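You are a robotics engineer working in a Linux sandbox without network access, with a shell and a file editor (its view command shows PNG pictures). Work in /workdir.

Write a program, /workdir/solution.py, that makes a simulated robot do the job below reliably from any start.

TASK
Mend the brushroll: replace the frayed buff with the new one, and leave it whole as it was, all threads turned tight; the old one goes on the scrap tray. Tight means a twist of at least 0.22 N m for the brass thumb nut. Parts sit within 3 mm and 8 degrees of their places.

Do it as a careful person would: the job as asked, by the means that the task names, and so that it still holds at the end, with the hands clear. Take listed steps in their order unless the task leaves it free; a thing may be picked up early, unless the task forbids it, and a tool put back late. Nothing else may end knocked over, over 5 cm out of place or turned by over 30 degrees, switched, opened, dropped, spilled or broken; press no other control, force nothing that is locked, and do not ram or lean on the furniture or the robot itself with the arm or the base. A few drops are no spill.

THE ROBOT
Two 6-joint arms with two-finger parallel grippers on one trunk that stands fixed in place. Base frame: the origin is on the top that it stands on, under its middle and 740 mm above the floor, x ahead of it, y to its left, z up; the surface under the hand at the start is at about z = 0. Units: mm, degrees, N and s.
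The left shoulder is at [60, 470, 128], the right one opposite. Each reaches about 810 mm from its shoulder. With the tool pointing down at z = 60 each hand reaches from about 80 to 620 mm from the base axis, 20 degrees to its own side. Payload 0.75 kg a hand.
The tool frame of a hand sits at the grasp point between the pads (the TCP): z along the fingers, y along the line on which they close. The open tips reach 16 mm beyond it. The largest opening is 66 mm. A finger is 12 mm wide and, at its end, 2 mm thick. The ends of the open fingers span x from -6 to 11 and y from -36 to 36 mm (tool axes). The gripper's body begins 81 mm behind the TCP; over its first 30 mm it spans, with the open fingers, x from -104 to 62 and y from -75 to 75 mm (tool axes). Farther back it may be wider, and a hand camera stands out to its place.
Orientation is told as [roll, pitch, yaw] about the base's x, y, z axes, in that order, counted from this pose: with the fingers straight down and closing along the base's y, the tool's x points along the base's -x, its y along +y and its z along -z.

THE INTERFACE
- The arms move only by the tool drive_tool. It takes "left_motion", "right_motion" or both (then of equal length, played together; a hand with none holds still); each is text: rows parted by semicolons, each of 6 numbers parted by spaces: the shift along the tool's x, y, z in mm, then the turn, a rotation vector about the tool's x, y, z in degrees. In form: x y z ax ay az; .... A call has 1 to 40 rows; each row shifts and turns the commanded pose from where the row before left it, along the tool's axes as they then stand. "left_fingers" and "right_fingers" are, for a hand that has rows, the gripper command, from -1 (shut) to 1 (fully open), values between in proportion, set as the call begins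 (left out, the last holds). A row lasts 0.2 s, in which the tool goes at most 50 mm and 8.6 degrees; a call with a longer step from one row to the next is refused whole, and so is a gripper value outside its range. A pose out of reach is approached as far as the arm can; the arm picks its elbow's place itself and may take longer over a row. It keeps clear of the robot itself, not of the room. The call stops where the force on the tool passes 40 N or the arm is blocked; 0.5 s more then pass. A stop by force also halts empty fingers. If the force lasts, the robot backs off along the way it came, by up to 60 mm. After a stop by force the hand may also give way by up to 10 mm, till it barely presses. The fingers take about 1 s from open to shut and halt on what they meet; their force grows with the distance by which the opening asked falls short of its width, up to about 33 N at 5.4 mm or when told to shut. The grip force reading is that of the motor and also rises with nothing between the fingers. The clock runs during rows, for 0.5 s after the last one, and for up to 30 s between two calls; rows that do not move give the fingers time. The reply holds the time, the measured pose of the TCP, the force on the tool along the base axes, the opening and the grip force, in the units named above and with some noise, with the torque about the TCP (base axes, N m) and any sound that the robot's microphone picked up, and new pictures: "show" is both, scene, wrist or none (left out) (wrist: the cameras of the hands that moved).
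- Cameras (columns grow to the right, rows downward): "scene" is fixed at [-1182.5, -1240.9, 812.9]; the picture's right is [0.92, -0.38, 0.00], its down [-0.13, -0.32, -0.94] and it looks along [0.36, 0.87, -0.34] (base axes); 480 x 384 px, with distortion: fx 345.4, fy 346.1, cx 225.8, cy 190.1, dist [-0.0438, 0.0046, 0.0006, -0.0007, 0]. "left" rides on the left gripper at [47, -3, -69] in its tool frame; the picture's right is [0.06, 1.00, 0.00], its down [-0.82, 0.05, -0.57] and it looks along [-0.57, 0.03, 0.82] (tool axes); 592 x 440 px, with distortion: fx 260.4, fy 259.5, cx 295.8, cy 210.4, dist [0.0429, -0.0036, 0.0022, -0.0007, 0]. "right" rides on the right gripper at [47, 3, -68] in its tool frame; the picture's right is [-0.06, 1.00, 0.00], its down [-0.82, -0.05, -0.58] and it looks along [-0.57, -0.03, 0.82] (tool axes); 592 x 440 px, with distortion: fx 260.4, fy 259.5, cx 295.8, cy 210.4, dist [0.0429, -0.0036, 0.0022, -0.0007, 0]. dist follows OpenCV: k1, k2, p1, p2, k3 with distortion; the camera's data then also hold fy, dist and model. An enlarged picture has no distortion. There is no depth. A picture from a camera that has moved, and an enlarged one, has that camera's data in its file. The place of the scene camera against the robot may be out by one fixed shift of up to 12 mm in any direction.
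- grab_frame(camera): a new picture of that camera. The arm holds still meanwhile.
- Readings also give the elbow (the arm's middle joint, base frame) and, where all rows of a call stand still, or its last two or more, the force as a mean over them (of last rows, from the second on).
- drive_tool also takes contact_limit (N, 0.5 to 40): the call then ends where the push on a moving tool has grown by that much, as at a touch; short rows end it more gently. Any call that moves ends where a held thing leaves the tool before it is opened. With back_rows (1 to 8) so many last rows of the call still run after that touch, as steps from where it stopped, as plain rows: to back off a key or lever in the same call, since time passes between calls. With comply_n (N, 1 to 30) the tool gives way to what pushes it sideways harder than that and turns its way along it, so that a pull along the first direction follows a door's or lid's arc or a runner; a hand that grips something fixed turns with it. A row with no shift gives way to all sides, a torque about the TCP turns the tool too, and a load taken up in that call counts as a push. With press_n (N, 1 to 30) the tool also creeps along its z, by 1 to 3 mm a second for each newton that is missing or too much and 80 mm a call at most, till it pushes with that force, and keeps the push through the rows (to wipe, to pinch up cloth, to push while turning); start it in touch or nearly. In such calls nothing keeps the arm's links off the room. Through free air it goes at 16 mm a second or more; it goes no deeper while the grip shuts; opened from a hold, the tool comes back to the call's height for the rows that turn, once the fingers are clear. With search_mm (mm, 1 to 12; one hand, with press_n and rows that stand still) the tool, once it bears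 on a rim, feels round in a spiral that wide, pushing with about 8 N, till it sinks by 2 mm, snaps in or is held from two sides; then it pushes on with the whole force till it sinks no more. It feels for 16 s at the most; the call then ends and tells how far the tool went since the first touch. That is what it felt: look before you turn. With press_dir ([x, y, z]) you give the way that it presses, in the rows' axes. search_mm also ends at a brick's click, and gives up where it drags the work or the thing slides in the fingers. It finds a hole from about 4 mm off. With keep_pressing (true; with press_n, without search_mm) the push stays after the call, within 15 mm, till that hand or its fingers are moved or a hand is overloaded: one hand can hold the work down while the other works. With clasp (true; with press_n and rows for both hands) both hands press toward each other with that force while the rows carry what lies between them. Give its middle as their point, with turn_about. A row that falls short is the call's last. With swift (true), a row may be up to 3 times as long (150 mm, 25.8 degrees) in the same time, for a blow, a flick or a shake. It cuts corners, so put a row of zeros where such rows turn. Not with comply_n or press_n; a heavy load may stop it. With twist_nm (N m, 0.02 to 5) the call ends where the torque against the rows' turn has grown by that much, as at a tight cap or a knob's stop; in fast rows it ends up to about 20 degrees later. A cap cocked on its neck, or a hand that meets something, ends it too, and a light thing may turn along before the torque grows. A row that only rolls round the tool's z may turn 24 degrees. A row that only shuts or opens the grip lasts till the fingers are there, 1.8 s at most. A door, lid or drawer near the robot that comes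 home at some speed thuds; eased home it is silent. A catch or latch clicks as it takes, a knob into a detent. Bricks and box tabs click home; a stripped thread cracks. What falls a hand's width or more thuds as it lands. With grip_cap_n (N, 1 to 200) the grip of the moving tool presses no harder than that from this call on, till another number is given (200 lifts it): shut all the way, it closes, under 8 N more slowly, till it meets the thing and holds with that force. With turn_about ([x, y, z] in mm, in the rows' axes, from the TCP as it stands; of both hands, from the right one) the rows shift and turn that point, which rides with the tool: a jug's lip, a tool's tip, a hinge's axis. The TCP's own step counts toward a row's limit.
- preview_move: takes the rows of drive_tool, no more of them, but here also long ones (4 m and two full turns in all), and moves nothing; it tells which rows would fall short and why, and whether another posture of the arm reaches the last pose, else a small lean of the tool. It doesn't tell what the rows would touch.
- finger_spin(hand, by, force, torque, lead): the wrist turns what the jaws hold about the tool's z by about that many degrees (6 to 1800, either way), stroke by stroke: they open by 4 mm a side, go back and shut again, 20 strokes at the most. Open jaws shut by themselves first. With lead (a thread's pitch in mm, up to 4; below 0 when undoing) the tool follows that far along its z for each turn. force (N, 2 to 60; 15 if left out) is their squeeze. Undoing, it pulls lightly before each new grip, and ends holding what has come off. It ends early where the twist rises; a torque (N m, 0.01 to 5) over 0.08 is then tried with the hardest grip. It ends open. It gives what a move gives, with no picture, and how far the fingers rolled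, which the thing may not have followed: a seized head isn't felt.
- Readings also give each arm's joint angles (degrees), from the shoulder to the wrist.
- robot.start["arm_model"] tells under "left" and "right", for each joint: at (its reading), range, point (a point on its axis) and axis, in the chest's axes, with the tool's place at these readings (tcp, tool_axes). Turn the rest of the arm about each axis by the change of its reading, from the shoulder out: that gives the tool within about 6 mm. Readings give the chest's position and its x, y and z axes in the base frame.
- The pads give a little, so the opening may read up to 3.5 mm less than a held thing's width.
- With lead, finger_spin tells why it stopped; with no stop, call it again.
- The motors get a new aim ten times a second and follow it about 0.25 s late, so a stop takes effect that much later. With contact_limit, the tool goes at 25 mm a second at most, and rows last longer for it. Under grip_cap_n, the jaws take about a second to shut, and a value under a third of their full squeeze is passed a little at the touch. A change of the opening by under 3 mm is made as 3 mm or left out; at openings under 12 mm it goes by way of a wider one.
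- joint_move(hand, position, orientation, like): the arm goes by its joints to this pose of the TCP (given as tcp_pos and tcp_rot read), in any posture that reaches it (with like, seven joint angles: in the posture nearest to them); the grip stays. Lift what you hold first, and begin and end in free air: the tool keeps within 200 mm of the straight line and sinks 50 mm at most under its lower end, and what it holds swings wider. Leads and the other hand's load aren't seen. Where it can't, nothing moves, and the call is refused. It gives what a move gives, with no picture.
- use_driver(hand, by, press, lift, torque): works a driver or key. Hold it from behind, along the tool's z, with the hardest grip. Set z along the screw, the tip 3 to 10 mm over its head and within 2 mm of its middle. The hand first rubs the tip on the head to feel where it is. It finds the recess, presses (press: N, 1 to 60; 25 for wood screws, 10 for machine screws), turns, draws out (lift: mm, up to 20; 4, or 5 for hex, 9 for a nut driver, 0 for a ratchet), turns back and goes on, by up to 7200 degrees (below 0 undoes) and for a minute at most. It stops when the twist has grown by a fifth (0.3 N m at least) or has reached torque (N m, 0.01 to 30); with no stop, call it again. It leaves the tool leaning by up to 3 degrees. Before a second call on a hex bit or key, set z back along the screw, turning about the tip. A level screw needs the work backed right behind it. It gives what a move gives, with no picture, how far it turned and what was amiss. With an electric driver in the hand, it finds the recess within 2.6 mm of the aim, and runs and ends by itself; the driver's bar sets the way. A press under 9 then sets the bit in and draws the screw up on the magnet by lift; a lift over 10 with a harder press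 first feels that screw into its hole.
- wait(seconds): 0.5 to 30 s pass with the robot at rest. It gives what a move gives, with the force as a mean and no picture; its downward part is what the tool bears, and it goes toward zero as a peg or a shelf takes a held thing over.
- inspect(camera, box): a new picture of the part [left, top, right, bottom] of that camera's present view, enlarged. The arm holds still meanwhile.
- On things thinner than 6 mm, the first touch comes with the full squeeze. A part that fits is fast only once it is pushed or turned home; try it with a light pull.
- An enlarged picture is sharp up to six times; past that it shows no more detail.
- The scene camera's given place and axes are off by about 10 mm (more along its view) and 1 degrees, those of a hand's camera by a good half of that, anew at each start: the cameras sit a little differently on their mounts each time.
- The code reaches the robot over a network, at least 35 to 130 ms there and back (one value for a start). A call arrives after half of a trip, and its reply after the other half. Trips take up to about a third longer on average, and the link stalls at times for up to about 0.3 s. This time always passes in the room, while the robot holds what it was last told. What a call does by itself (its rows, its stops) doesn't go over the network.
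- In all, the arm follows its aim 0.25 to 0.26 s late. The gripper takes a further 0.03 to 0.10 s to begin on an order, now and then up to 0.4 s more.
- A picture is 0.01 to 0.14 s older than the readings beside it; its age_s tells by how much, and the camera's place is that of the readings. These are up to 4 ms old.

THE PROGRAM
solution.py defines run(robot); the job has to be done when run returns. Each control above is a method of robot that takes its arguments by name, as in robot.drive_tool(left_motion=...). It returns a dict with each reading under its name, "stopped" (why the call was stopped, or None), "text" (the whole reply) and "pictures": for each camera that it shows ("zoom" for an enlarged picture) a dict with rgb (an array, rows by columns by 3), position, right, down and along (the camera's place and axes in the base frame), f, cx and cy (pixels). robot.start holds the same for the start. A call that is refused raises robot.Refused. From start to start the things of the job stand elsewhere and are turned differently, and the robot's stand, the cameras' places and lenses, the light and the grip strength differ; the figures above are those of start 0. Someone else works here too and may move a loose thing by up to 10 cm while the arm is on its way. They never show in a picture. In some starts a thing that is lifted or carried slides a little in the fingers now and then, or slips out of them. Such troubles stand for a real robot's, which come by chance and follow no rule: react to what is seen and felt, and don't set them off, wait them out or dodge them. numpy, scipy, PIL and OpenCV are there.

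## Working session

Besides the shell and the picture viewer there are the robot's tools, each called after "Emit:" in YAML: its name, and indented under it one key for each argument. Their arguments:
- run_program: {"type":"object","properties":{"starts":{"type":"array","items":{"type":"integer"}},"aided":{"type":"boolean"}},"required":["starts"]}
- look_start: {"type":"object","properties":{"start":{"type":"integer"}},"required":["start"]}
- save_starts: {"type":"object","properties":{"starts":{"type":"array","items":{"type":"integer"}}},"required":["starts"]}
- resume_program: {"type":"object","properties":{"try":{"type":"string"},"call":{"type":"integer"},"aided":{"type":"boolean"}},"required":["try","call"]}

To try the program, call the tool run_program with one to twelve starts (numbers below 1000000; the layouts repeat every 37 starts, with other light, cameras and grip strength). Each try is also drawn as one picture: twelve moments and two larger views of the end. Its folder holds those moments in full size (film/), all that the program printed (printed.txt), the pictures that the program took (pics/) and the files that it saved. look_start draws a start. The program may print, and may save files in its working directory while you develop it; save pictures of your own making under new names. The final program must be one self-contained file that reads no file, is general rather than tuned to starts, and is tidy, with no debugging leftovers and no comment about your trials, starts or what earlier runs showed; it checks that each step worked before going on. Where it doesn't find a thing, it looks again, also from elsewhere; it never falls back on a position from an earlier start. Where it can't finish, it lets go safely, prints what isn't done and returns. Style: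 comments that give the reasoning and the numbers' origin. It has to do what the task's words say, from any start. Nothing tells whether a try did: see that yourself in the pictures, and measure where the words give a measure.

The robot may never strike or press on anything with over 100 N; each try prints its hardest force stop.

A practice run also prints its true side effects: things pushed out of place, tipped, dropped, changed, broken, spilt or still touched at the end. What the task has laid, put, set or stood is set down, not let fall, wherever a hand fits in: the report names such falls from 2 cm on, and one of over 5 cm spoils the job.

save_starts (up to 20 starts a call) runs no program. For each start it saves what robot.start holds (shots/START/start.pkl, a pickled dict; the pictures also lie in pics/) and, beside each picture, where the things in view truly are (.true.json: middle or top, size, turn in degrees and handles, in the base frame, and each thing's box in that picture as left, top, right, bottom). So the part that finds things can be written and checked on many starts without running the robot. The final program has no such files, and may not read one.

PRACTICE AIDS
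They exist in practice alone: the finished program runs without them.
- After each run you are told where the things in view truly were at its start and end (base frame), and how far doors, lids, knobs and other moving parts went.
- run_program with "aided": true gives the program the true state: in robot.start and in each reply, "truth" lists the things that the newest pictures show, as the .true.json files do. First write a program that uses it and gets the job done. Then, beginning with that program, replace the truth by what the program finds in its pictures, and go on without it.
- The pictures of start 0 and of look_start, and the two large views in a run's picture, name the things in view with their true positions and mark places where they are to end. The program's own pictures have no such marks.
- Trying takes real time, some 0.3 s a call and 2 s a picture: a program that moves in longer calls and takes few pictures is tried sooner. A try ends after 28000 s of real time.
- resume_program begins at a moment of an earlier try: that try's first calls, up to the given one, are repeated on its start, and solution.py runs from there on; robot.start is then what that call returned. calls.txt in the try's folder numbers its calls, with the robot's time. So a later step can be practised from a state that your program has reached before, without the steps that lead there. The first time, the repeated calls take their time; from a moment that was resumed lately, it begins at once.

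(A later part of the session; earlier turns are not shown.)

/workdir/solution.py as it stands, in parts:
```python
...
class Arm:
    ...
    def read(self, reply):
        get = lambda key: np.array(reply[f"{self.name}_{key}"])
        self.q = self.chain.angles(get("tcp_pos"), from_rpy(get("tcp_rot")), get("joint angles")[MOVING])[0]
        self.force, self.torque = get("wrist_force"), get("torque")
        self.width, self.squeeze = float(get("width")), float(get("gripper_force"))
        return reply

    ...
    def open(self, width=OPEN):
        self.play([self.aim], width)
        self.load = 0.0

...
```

Emit:
run_program:
  starts: [324,325,329,330,331,332,333,334,336]
  aided: false

```text
start 324: the program ran to its end; ended at 770 s after 451 calls; force stops 0; side effects: none; picture: runs/056_start324/film.png
truly, at the start (base frame, mm): brushroll stand middle [236.0, -24.0, 65.0], turned -88.0 degrees; black bristle ring middle [236.0, -24.0, 40.0], turned -88.0 degrees; black bristle ring middle [236.0, -24.0, 58.0], turned -88.0 degrees; buff middle [194.0, 81.0, 9.0], turned -58.0 degrees; tan bristle ring middle [236.0, -24.0, 94.0], turned -88.0 degrees; clamping flange middle [236.0, -24.0, 109.0], turned -88.0 degrees; brass thumb nut middle [236.0, -24.0, 124.0], turned -88.0 degrees; frayed buff middle [236.0, -24.0, 76.0], turned -88.0 degrees; scrap tray middle [147.0, -217.0, 12.0], turned 170.0 degrees; brushroll leaflet middle [505.0, 89.0, 133.0], turned -100.0 degrees; gift box leaflet middle [501.0, -362.0, 133.0], turned 86.0 degrees; forest cut-out middle [386.0, 394.0, 58.0], turned -94.0 degrees; shortbread middle [294.0, -502.0, 10.0], turned -9.0 degrees; fir cut-out middle [304.0, 430.0, 59.0], turned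 -94.0 degrees; green gift box right front ear middle [650.0, -143.0, 2.0], turned to -0.0 degrees (shut 90.0, open 0.0)
truly, at the end (base frame, mm): brushroll stand middle [236.0, -24.0, 65.0], turned -88.0 degrees; black bristle ring middle [236.0, -24.0, 40.0], turned -89.0 degrees; black bristle ring middle [236.0, -24.0, 58.0], turned -89.0 degrees; buff middle [236.0, -24.0, 76.0], turned -88.0 degrees; tan bristle ring middle [237.0, -24.0, 94.0], turned -88.0 degrees; clamping flange middle [236.0, -24.0, 109.0], turned -88.0 degrees; brass thumb nut middle [236.0, -24.0, 124.0], turned -86.0 degrees; frayed buff middle [145.0, -214.0, 13.0], turned -109.0 degrees; scrap tray middle [147.0, -217.0, 12.0], turned 170.0 degrees; fir cut-out middle [304.0, 430.0, 59.0], turned -94.0 degrees; forest cut-out middle [386.0, 394.0, 58.0], turned -94.0 degrees; shortbread middle [294.0, -502.0, 10.0], turned -9.0 degrees; gift box leaflet middle [501.0, -362.0, 133.0], turned 86.0 degrees; slotted scene base middle [286.0, 602.0, 15.0], turned -94.0 degrees; forest scene leaflet middle [569.0, 581.0, 133.0], turned -94.0 degrees; brushroll leaflet middle [505.0, 89.0, 133.0], turned -100.0 degrees
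truly, parts that move: green gift box right front ear turns from 90 (shut) to 0 (open) degrees: -0 at the start, -0 to -0 on the way, -0 at the end
The thumb nut was tightened to 0.46 N m.
The brushroll has its new buff, the nut is tight, and the frayed buff is on the scrap tray.

start 325: the program ran to its end; ended at 1674 s after 853 calls; force stops 0; side effects: none; picture: runs/056_start325/film.png
truly, at the start (base frame, mm): brushroll stand middle [270.0, -20.0, 65.0], turned -157.0 degrees; black bristle ring middle [270.0, -20.0, 40.0], turned -157.0 degrees; black bristle ring middle [270.0, -20.0, 58.0], turned -157.0 degrees; tan bristle ring middle [270.0, -20.0, 94.0], turned -157.0 degrees; clamping flange middle [270.0, -20.0, 109.0], turned -157.0 degrees; brass thumb nut middle [270.0, -20.0, 124.0], turned -157.0 degrees; frayed buff middle [270.0, -20.0, 76.0], turned -157.0 degrees; scrap tray middle [229.0, -213.0, 12.0], turned -107.0 degrees; brushroll leaflet middle [527.0, 181.0, 133.0], turned -90.0 degrees; gift box leaflet middle [530.0, -314.0, 133.0], turned 88.0 degrees; shortbread middle [329.0, -463.0, 10.0], turned -7.0 degrees; forest cut-out middle [384.0, 436.0, 58.0], turned -92.0 degrees; green gift box right front ear middle [670.0, -89.0, 2.0], turned to -0.0 degrees (shut 90.0, open 0.0); moose cut-out middle [213.0, 419.0, 41.0], turned -92.0 degrees; toffee middle [712.0, 47.0, 10.0], turned 96.0 degrees; green gift box right side middle [667.0, -192.0, 2.0], turned to 0.0 degrees (shut 90.0, open 0.0)
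truly, at the end (base frame, mm): brushroll stand middle [270.0, -19.0, 65.0], turned -157.0 degrees; black bristle ring middle [270.0, -19.0, 40.0], turned -157.0 degrees; black bristle ring middle [270.0, -19.0, 58.0], turned -157.0 degrees; buff middle [270.0, -20.0, 76.0], turned -157.0 degrees; tan bristle ring middle [271.0, -19.0, 94.0], turned -157.0 degrees; clamping flange middle [271.0, -19.0, 109.0], turned 114.0 degrees; brass thumb nut middle [270.0, -19.0, 124.0], turned -145.0 degrees; frayed buff middle [229.0, -215.0, 13.0], turned -122.0 degrees; scrap tray middle [229.0, -213.0, 12.0], turned -107.0 degrees; moose cut-out middle [213.0, 419.0, 41.0], turned -92.0 degrees; fir cut-out middle [300.0, 469.0, 59.0], turned -92.0 degrees; forest cut-out middle [384.0, 436.0, 58.0], turned -92.0 degrees; shortbread middle [329.0, -463.0, 10.0], turned -7.0 degrees; gift box leaflet middle [530.0, -314.0, 133.0], turned 88.0 degrees; slotted scene base middle [275.0, 639.0, 15.0], turned -92.0 degrees; brushroll leaflet middle [527.0, 181.0, 133.0], turned -90.0 degrees
truly, parts that move: green gift box right front ear turns from 90 (shut) to 0 (open) degrees: -0 at the start, -0 to -0 on the way, -0 at the end; green gift box right side turns from 90 (shut) to 0 (open) degrees: 0 at the start, 0 to 0 on the way, 0 at the end
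Looking again: the hand met something beside the new buff.
Looking again: the hand felt its load go.
Looking again: the tan ring has been moved.
The thumb nut was tightened to 0.38 N m.
The brushroll has its new buff, the nut is tight, and the frayed buff is on the scrap tray.

start 329: the program ran to its end; ended at 704 s after 438 calls; force stops 0; side effects: none; picture: runs/056_start329/film.png
truly, at the start (base frame, mm): brushroll stand middle [257.0, -94.0, 65.0], turned -67.0 degrees; black bristle ring middle [257.0, -94.0, 40.0], turned -67.0 degrees; black bristle ring middle [257.0, -94.0, 58.0], turned -67.0 degrees; buff middle [183.0, 65.0, 9.0], turned -63.0 degrees; tan bristle ring middle [257.0, -94.0, 94.0], turned -67.0 degrees; brass thumb nut middle [257.0, -94.0, 124.0], turned -67.0 degrees; frayed buff middle [257.0, -94.0, 76.0], turned -67.0 degrees; scrap tray middle [231.0, -299.0, 12.0], turned -42.0 degrees; fir cut-out middle [338.0, 430.0, 59.0], turned -91.0 degrees; forest cut-out middle [422.0, 399.0, 58.0], turned -91.0 degrees; flameless candle middle [441.0, 568.0, 23.0], turned -91.0 degrees; moose cut-out middle [252.0, 379.0, 41.0], turned -91.0 degrees; shortbread middle [378.0, -501.0, 10.0], turned -6.0 degrees; forest scene leaflet middle [595.0, 595.0, 133.0], turned -91.0 degrees; slotted scene base middle [311.0, 601.0, 15.0], turned -91.0 degrees; gift box leaflet middle [577.0, -349.0, 133.0], turned 89.0 degrees
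truly, at the end (base frame, mm): brushroll stand middle [257.0, -95.0, 65.0], turned -67.0 degrees; black bristle ring middle [257.0, -95.0, 40.0], turned -67.0 degrees; black bristle ring middle [257.0, -95.0, 58.0], turned -67.0 degrees; buff middle [257.0, -95.0, 76.0], turned -157.0 degrees; tan bristle ring middle [257.0, -95.0, 94.0], turned -67.0 degrees; clamping flange middle [257.0, -95.0, 109.0], turned -67.0 degrees; brass thumb nut middle [257.0, -95.0, 124.0], turned -68.0 degrees; frayed buff middle [231.0, -301.0, 13.0], turned -45.0 degrees; scrap tray middle [232.0, -300.0, 12.0], turned -41.0 degrees; moose cut-out middle [252.0, 379.0, 41.0], turned -91.0 degrees; forest cut-out middle [422.0, 399.0, 58.0], turned -91.0 degrees; shortbread middle [378.0, -501.0, 10.0], turned -6.0 degrees; slotted scene base middle [311.0, 601.0, 15.0], turned -91.0 degrees; gift box leaflet middle [577.0, -349.0, 133.0], turned 89.0 degrees; brushroll leaflet middle [539.0, 124.0, 133.0], turned -93.0 degrees
The thumb nut was tightened to 0.44 N m.
The brushroll has its new buff, the nut is tight, and the frayed buff is on the scrap tray.

start 330: the program ran to its end; ended at 731 s after 463 calls; force stops 0; side effects: none; picture: runs/056_start330/film.png
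truly, at the start (base frame, mm): brushroll stand middle [247.0, -23.0, 65.0], turned -155.0 degrees; black bristle ring middle [247.0, -23.0, 40.0], turned -155.0 degrees; black bristle ring middle [247.0, -23.0, 58.0], turned -155.0 degrees; buff middle [253.0, 97.0, 9.0], turned -107.0 degrees; tan bristle ring middle [247.0, -23.0, 94.0], turned -155.0 degrees; clamping flange middle [247.0, -23.0, 109.0], turned -155.0 degrees; brass thumb nut middle [247.0, -23.0, 124.0], turned -155.0 degrees; frayed buff middle [247.0, -23.0, 76.0], turned -155.0 degrees; scrap tray middle [281.0, -246.0, 12.0], turned -160.0 degrees; brushroll leaflet middle [530.0, 190.0, 133.0], turned -89.0 degrees; gift box leaflet middle [544.0, -295.0, 133.0], turned 90.0 degrees; shortbread middle [349.0, -451.0, 10.0], turned -5.0 degrees
truly, at the end (base frame, mm): brushroll stand middle [247.0, -23.0, 65.0], turned -155.0 degrees; black bristle ring middle [247.0, -23.0, 40.0], turned -155.0 degrees; black bristle ring middle [247.0, -23.0, 58.0], turned -155.0 degrees; buff middle [247.0, -23.0, 76.0], turned 116.0 degrees; tan bristle ring middle [247.0, -23.0, 94.0], turned -154.0 degrees; clamping flange middle [247.0, -23.0, 109.0], turned -154.0 degrees; brass thumb nut middle [247.0, -23.0, 124.0], turned -147.0 degrees; frayed buff middle [283.0, -246.0, 13.0], turned -133.0 degrees; scrap tray middle [281.0, -246.0, 12.0], turned -160.0 degrees; fir cut-out middle [285.0, 479.0, 59.0], turned -90.0 degrees; forest cut-out middle [370.0, 449.0, 58.0], turned -90.0 degrees; shortbread middle [349.0, -451.0, 10.0], turned -5.0 degrees; gift box leaflet middle [544.0, -295.0, 133.0], turned 90.0 degrees; slotted scene base middle [254.0, 648.0, 15.0], turned -90.0 degrees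; brushroll leaflet middle [530.0, 190.0, 133.0], turned -89.0 degrees; forest scene leaflet middle [537.0, 650.0, 133.0], turned -90.0 degrees
The thumb nut was tightened to 0.51 N m.
The brushroll has its new buff, the nut is tight, and the frayed buff is on the scrap tray.

start 331: the program ran to its end; ended at 941 s after 532 calls; force stops 0; side effects: none; picture: runs/056_start331/film.png
truly, at the start (base frame, mm): brushroll stand middle [188.0, -56.0, 74.0], turned -82.0 degrees; black bristle ring middle [189.0, -53.0, 50.0], turned -82.0 degrees; black bristle ring middle [188.0, -55.0, 67.0], turned -82.0 degrees; buff middle [228.0, 22.0, 10.0], turned -30.0 degrees; tan bristle ring middle [186.0, -60.0, 103.0], turned -82.0 degrees; frayed buff middle [187.0, -57.0, 85.0], turned -82.0 degrees; scrap tray middle [392.0, -379.0, 12.0], turned 121.0 degrees; fir cut-out middle [305.0, 343.0, 59.0], turned -86.0 degrees; slotted scene base middle [262.0, 511.0, 15.0], turned -86.0 degrees; flameless candle middle [394.0, 490.0, 23.0], turned -86.0 degrees; forest cut-out middle [392.0, 319.0, 58.0], turned -86.0 degrees; forest scene leaflet middle [545.0, 531.0, 133.0], turned -86.0 degrees; moose cut-out middle [224.0, 285.0, 41.0], turned -86.0 degrees; gift box leaflet middle [614.0, -412.0, 133.0], turned 94.0 degrees; shortbread middle [429.0, -580.0, 10.0], turned -1.0 degrees
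truly, at the end (base frame, mm): brushroll stand middle [191.0, -34.0, 65.0], turned -77.0 degrees; black bristle ring middle [191.0, -34.0, 40.0], turned -77.0 degrees; black bristle ring middle [191.0, -34.0, 58.0], turned -77.0 degrees; buff middle [191.0, -33.0, 76.0], turned 13.0 degrees; tan bristle ring middle [191.0, -33.0, 94.0], turned -77.0 degrees; clamping flange middle [191.0, -34.0, 109.0], turned -77.0 degrees; brass thumb nut middle [191.0, -34.0, 124.0], turned -77.0 degrees; frayed buff middle [393.0, -384.0, 13.0], turned -175.0 degrees; scrap tray middle [392.0, -379.0, 12.0], turned 121.0 degrees; moose cut-out middle [224.0, 285.0, 41.0], turned -86.0 degrees; forest cut-out middle [392.0, 319.0, 58.0], turned -86.0 degrees; slotted scene base middle [262.0, 511.0, 15.0], turned -86.0 degrees; flameless candle middle [394.0, 490.0, 23.0], turned -86.0 degrees; shortbread middle [429.0, -580.0, 10.0], turned -1.0 degrees; forest scene leaflet middle [545.0, 531.0, 133.0], turned -86.0 degrees; gift box leaflet middle [614.0, -412.0, 133.0], turned 94.0 degrees
The thumb nut was tightened to 0.44 N m.
The brushroll has its new buff, the nut is tight, and the frayed buff is on the scrap tray.

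start 332: the program ran to its end; ended at 743 s after 455 calls; force stops 0; side effects: none; picture: runs/056_start332/film.png
truly, at the start (base frame, mm): brushroll stand middle [231.0, -37.0, 65.0], turned -111.0 degrees; black bristle ring middle [231.0, -37.0, 40.0], turned -111.0 degrees; black bristle ring middle [231.0, -37.0, 58.0], turned -111.0 degrees; buff middle [385.0, 72.0, 9.0], turned -99.0 degrees; tan bristle ring middle [231.0, -37.0, 94.0], turned -111.0 degrees; clamping flange middle [231.0, -37.0, 109.0], turned -111.0 degrees; brass thumb nut middle [231.0, -37.0, 124.0], turned -111.0 degrees; frayed buff middle [231.0, -37.0, 76.0], turned -111.0 degrees; scrap tray middle [240.0, -269.0, 12.0], turned -52.0 degrees; fir cut-out middle [318.0, 403.0, 59.0], turned -88.0 degrees; forest cut-out middle [404.0, 376.0, 58.0], turned -88.0 degrees; flameless candle middle [414.0, 546.0, 23.0], turned -88.0 degrees; forest scene leaflet middle [566.0, 581.0, 133.0], turned -88.0 degrees; slotted scene base middle [283.0, 572.0, 15.0], turned -88.0 degrees; gift box leaflet middle [599.0, -363.0, 133.0], turned 92.0 degrees; shortbread middle [409.0, -525.0, 10.0], turned -3.0 degrees
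truly, at the end (base frame, mm): brushroll stand middle [231.0, -38.0, 65.0], turned -111.0 degrees; black bristle ring middle [231.0, -38.0, 40.0], turned -111.0 degrees; black bristle ring middle [231.0, -38.0, 58.0], turned -111.0 degrees; buff middle [231.0, -38.0, 76.0], turned -111.0 degrees; tan bristle ring middle [231.0, -38.0, 94.0], turned -112.0 degrees; clamping flange middle [231.0, -38.0, 109.0], turned -111.0 degrees; brass thumb nut middle [231.0, -38.0, 124.0], turned -115.0 degrees; frayed buff middle [243.0, -270.0, 13.0], turned -132.0 degrees; scrap tray middle [240.0, -269.0, 12.0], turned -52.0 degrees; fir cut-out middle [318.0, 403.0, 59.0], turned -88.0 degrees; forest cut-out middle [404.0, 376.0, 58.0], turned -88.0 degrees; slotted scene base middle [283.0, 572.0, 15.0], turned -88.0 degrees; shortbread middle [409.0, -525.0, 10.0], turned -3.0 degrees; gift box leaflet middle [599.0, -363.0, 133.0], turned 92.0 degrees; forest scene leaflet middle [566.0, 581.0, 133.0], turned -88.0 degrees
The thumb nut was tightened to 0.46 N m.
The brushroll has its new buff, the nut is tight, and the frayed buff is on the scrap tray.

start 333: the program ran to its end; ended at 1181 s after 625 calls; force stops 0; side effects: none; picture: runs/056_start333/film.png
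truly, at the start (base frame, mm): brushroll stand middle [241.0, 79.0, 65.0], turned -69.0 degrees; black bristle ring middle [241.0, 79.0, 40.0], turned -69.0 degrees; black bristle ring middle [241.0, 79.0, 58.0], turned -69.0 degrees; buff middle [254.0, 141.0, 11.0], turned -38.0 degrees; tan bristle ring middle [241.0, 79.0, 94.0], turned -69.0 degrees; clamping flange middle [241.0, 79.0, 109.0], turned -69.0 degrees; brass thumb nut middle [241.0, 79.0, 124.0], turned -69.0 degrees; frayed buff middle [241.0, 79.0, 76.0], turned -69.0 degrees; scrap tray middle [300.0, -162.0, 12.0], turned -137.0 degrees; forest cut-out middle [382.0, 408.0, 58.0], turned -93.0 degrees; fir cut-out middle [299.0, 442.0, 59.0], turned -93.0 degrees; brushroll leaflet middle [511.0, 105.0, 133.0], turned -97.0 degrees; flameless candle middle [406.0, 577.0, 23.0], turned -93.0 degrees; gift box leaflet middle [513.0, -345.0, 133.0], turned 87.0 degrees; slotted scene base middle [278.0, 614.0, 15.0], turned -93.0 degrees; forest scene leaflet middle [561.0, 599.0, 133.0], turned -93.0 degrees
truly, at the end (base frame, mm): brushroll stand middle [238.0, 85.0, 65.0], turned -66.0 degrees; black bristle ring middle [238.0, 85.0, 40.0], turned -66.0 degrees; black bristle ring middle [238.0, 85.0, 58.0], turned -66.0 degrees; buff middle [239.0, 84.0, 76.0], turned -66.0 degrees; tan bristle ring middle [238.0, 84.0, 94.0], turned -66.0 degrees; clamping flange middle [238.0, 85.0, 109.0], turned -66.0 degrees; brass thumb nut middle [238.0, 85.0, 124.0], turned -36.0 degrees; frayed buff middle [304.0, -162.0, 13.0], turned -90.0 degrees; scrap tray middle [300.0, -162.0, 12.0], turned -137.0 degrees; fir cut-out middle [299.0, 442.0, 59.0], turned -93.0 degrees; forest cut-out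 middle [382.0, 408.0, 58.0], turned -93.0 degrees; shortbread middle [309.0, -489.0, 10.0], turned -8.0 degrees; slotted scene base middle [278.0, 614.0, 15.0], turned -93.0 degrees; gift box leaflet middle [513.0, -345.0, 133.0], turned 87.0 degrees; brushroll leaflet middle [511.0, 105.0, 133.0], turned -97.0 degrees; forest scene leaflet middle [561.0, 599.0, 133.0], turned -93.0 degrees
truly, parts that move: green gift box right front ear turns from 90 (shut) to 0 (open) degrees: -0 at the start, -0 to -0 on the way, -0 at the end
Looking again: the frayed buff has been moved.
The thumb nut was tightened to 0.45 N m.
The brushroll has its new buff, the nut is tight, and the frayed buff is on the scrap tray.

start 334: the program ran to its end; ended at 763 s after 458 calls; force stops 0; side effects: none; picture: runs/056_start334/film.png
truly, at the start (base frame, mm): brushroll stand middle [234.0, -7.0, 65.0], turned -106.0 degrees; black bristle ring middle [234.0, -7.0, 40.0], turned -106.0 degrees; black bristle ring middle [234.0, -7.0, 58.0], turned -106.0 degrees; buff middle [295.0, 172.0, 9.0], turned -69.0 degrees; tan bristle ring middle [234.0, -7.0, 94.0], turned -106.0 degrees; clamping flange middle [234.0, -7.0, 109.0], turned -106.0 degrees; brass thumb nut middle [234.0, -7.0, 124.0], turned -106.0 degrees; frayed buff middle [234.0, -7.0, 76.0], turned -106.0 degrees; scrap tray middle [278.0, -200.0, 12.0], turned -36.0 degrees; brushroll leaflet middle [553.0, 175.0, 133.0], turned -93.0 degrees; gift box leaflet middle [556.0, -318.0, 133.0], turned 89.0 degrees; shortbread middle [356.0, -470.0, 10.0], turned -6.0 degrees; moose cut-out middle [229.0, 410.0, 41.0], turned -91.0 degrees; forest cut-out middle [400.0, 430.0, 58.0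], turned -91.0 degrees; green gift box right side middle [691.0, -194.0, 2.0], turned to 0.0 degrees (shut 90.0, open 0.0)
truly, at the end (base frame, mm): brushroll stand middle [234.0, -8.0, 65.0], turned -107.0 degrees; black bristle ring middle [234.0, -8.0, 40.0], turned -107.0 degrees; black bristle ring middle [234.0, -8.0, 58.0], turned -107.0 degrees; buff middle [234.0, -8.0, 76.0], turned -107.0 degrees; tan bristle ring middle [234.0, -8.0, 94.0], turned -107.0 degrees; clamping flange middle [234.0, -7.0, 109.0], turned -107.0 degrees; brass thumb nut middle [234.0, -8.0, 124.0], turned -114.0 degrees; frayed buff middle [277.0, -198.0, 13.0], turned -129.0 degrees; scrap tray middle [278.0, -200.0, 12.0], turned -36.0 degrees; moose cut-out middle [229.0, 410.0, 41.0], turned -91.0 degrees; forest cut-out middle [400.0, 430.0, 58.0], turned -91.0 degrees; shortbread middle [356.0, -470.0, 10.0], turned -6.0 degrees; slotted scene base middle [288.0, 632.0, 15.0], turned -91.0 degrees; gift box leaflet middle [556.0, -318.0, 133.0], turned 89.0 degrees; brushroll leaflet middle [553.0, 175.0, 133.0], turned -93.0 degrees
truly, parts that move: green gift box right side turns from 90 (shut) to 0 (open) degrees: 0 at the start, 0 to 0 on the way, 0 at the end
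The thumb nut was tightened to 0.53 N m.
The brushroll has its new buff, the nut is tight, and the frayed buff is on the scrap tray.

start 336: the program ran to its end; ended at 719 s after 467 calls; force stops 0; side effects: none; picture: runs/056_start336/film.png
truly, at the start (base frame, mm): brushroll stand middle [171.0, -43.0, 65.0], turned -70.0 degrees; black bristle ring middle [171.0, -43.0, 40.0], turned -70.0 degrees; black bristle ring middle [171.0, -43.0, 58.0], turned -70.0 degrees; buff middle [218.0, 105.0, 9.0], turned -52.0 degrees; tan bristle ring middle [171.0, -43.0, 94.0], turned -70.0 degrees; clamping flange middle [171.0, -43.0, 109.0], turned -70.0 degrees; brass thumb nut middle [171.0, -43.0, 124.0], turned -70.0 degrees; frayed buff middle [171.0, -43.0, 76.0], turned -70.0 degrees; scrap tray middle [207.0, -242.0, 12.0], turned 60.0 degrees; fir cut-out middle [319.0, 456.0, 59.0], turned -93.0 degrees; moose cut-out middle [231.0, 408.0, 41.0], turned -93.0 degrees; forest cut-out middle [402.0, 422.0, 58.0], turned -93.0 degrees; slotted scene base middle [297.0, 628.0, 15.0], turned -93.0 degrees; flameless candle middle [425.0, 591.0, 23.0], turned -93.0 degrees; shortbread middle [331.0, -475.0, 10.0], turned -8.0 degrees; gift box leaflet middle [535.0, -330.0, 133.0], turned 87.0 degrees
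truly, at the end (base frame, mm): brushroll stand middle [172.0, -44.0, 65.0], turned -71.0 degrees; black bristle ring middle [172.0, -44.0, 40.0], turned -71.0 degrees; black bristle ring middle [172.0, -44.0, 58.0], turned -71.0 degrees; buff middle [172.0, -44.0, 76.0], turned -71.0 degrees; tan bristle ring middle [173.0, -44.0, 94.0], turned -71.0 degrees; clamping flange middle [172.0, -44.0, 109.0], turned -70.0 degrees; brass thumb nut middle [172.0, -44.0, 124.0], turned -62.0 degrees; frayed buff middle [208.0, -242.0, 13.0], turned -123.0 degrees; scrap tray middle [207.0, -243.0, 12.0], turned 60.0 degrees; fir cut-out middle [319.0, 456.0, 59.0], turned -93.0 degrees; shortbread middle [331.0, -475.0, 10.0], turned -8.0 degrees; forest cut-out middle [402.0, 422.0, 58.0], turned -93.0 degrees; gift box leaflet middle [535.0, -330.0, 133.0], turned 87.0 degrees; slotted scene base middle [297.0, 628.0, 15.0], turned -93.0 degrees
Looking again: the hand felt its load go.
The thumb nut was tightened to 0.38 N m.
The brushroll has its new buff, the nut is tight, and the frayed buff is on the scrap tray.
```

```bash
cd /workdir; ls -ld --time-style=full-iso runs/056* | awk '{print $7,$9}'; echo "tries with slips:" $(grep -l "load go" runs/05[456]_*/printed.txt | wc -l); cat runs/05[456]_*/printed.txt | grep "Looking again" | sort | uniq -c; cmp solution.py final_2.py && echo unchanged
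```

```text
05:37:49.936992256 runs/056_start324
05:52:59.593035743 runs/056_start325
05:39:03.984995796 runs/056_start329
05:36:00.712987034 runs/056_start330
05:41:25.433002558 runs/056_start331
05:37:31.108991356 runs/056_start332
05:50:15.201027884 runs/056_start333
05:41:43.069003401 runs/056_start334
05:35:17.104984950 runs/056_start336
tries with slips: 14
      1 Looking again: the flange has been moved.
      1 Looking again: the flange is not between the fingers.
      3 Looking again: the frayed buff has been moved.
      2 Looking again: the frayed buff sits badly in the hand.
     20 Looking again: the hand felt its load go.
      1 Looking again: the hand met something beside the new buff.
      1 Looking again: the new buff does not go down the spindle.
      1 Looking again: the tan ring has been moved.
      1 Looking again: the thumb nut does not go on the stud.
      1 Looking again: the thumb nut has been moved.
      1 Looking again: the thumb nut is not between the fingers.
unchanged
```

View /workdir/runs/056_start325/film.png

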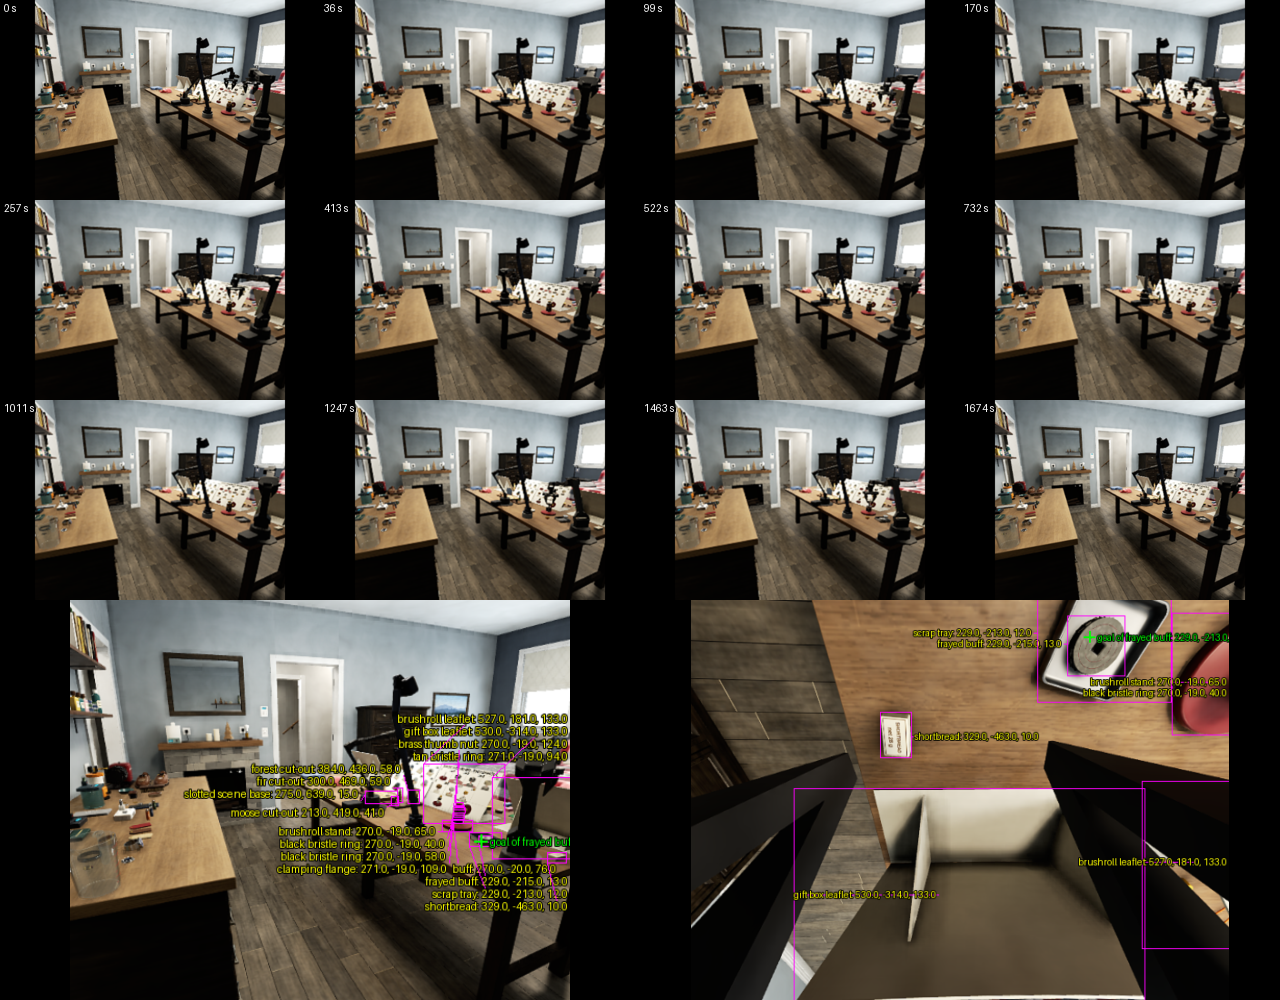

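```bash
cd /workdir; n=0; for d in runs/05[456]_*; do cmp -s $d/solution.py solution.py && grep -q "has its new buff" $d/printed.txt && n=$((n+1)); done; echo "tries with this exact file that reported done: $n"; ls runs | tail -1; python -c "import ast;ast.parse(open('solution.py').read());print('parses')"; grep -nE "#D|truth|pickle|[^.]open\(['\"]|imread|imwrite" solution.py || echo "no debug lines, no file access"
```

```text
tries with this exact file that reported done: 33
056_start336
parses
no debug lines, no file access
```

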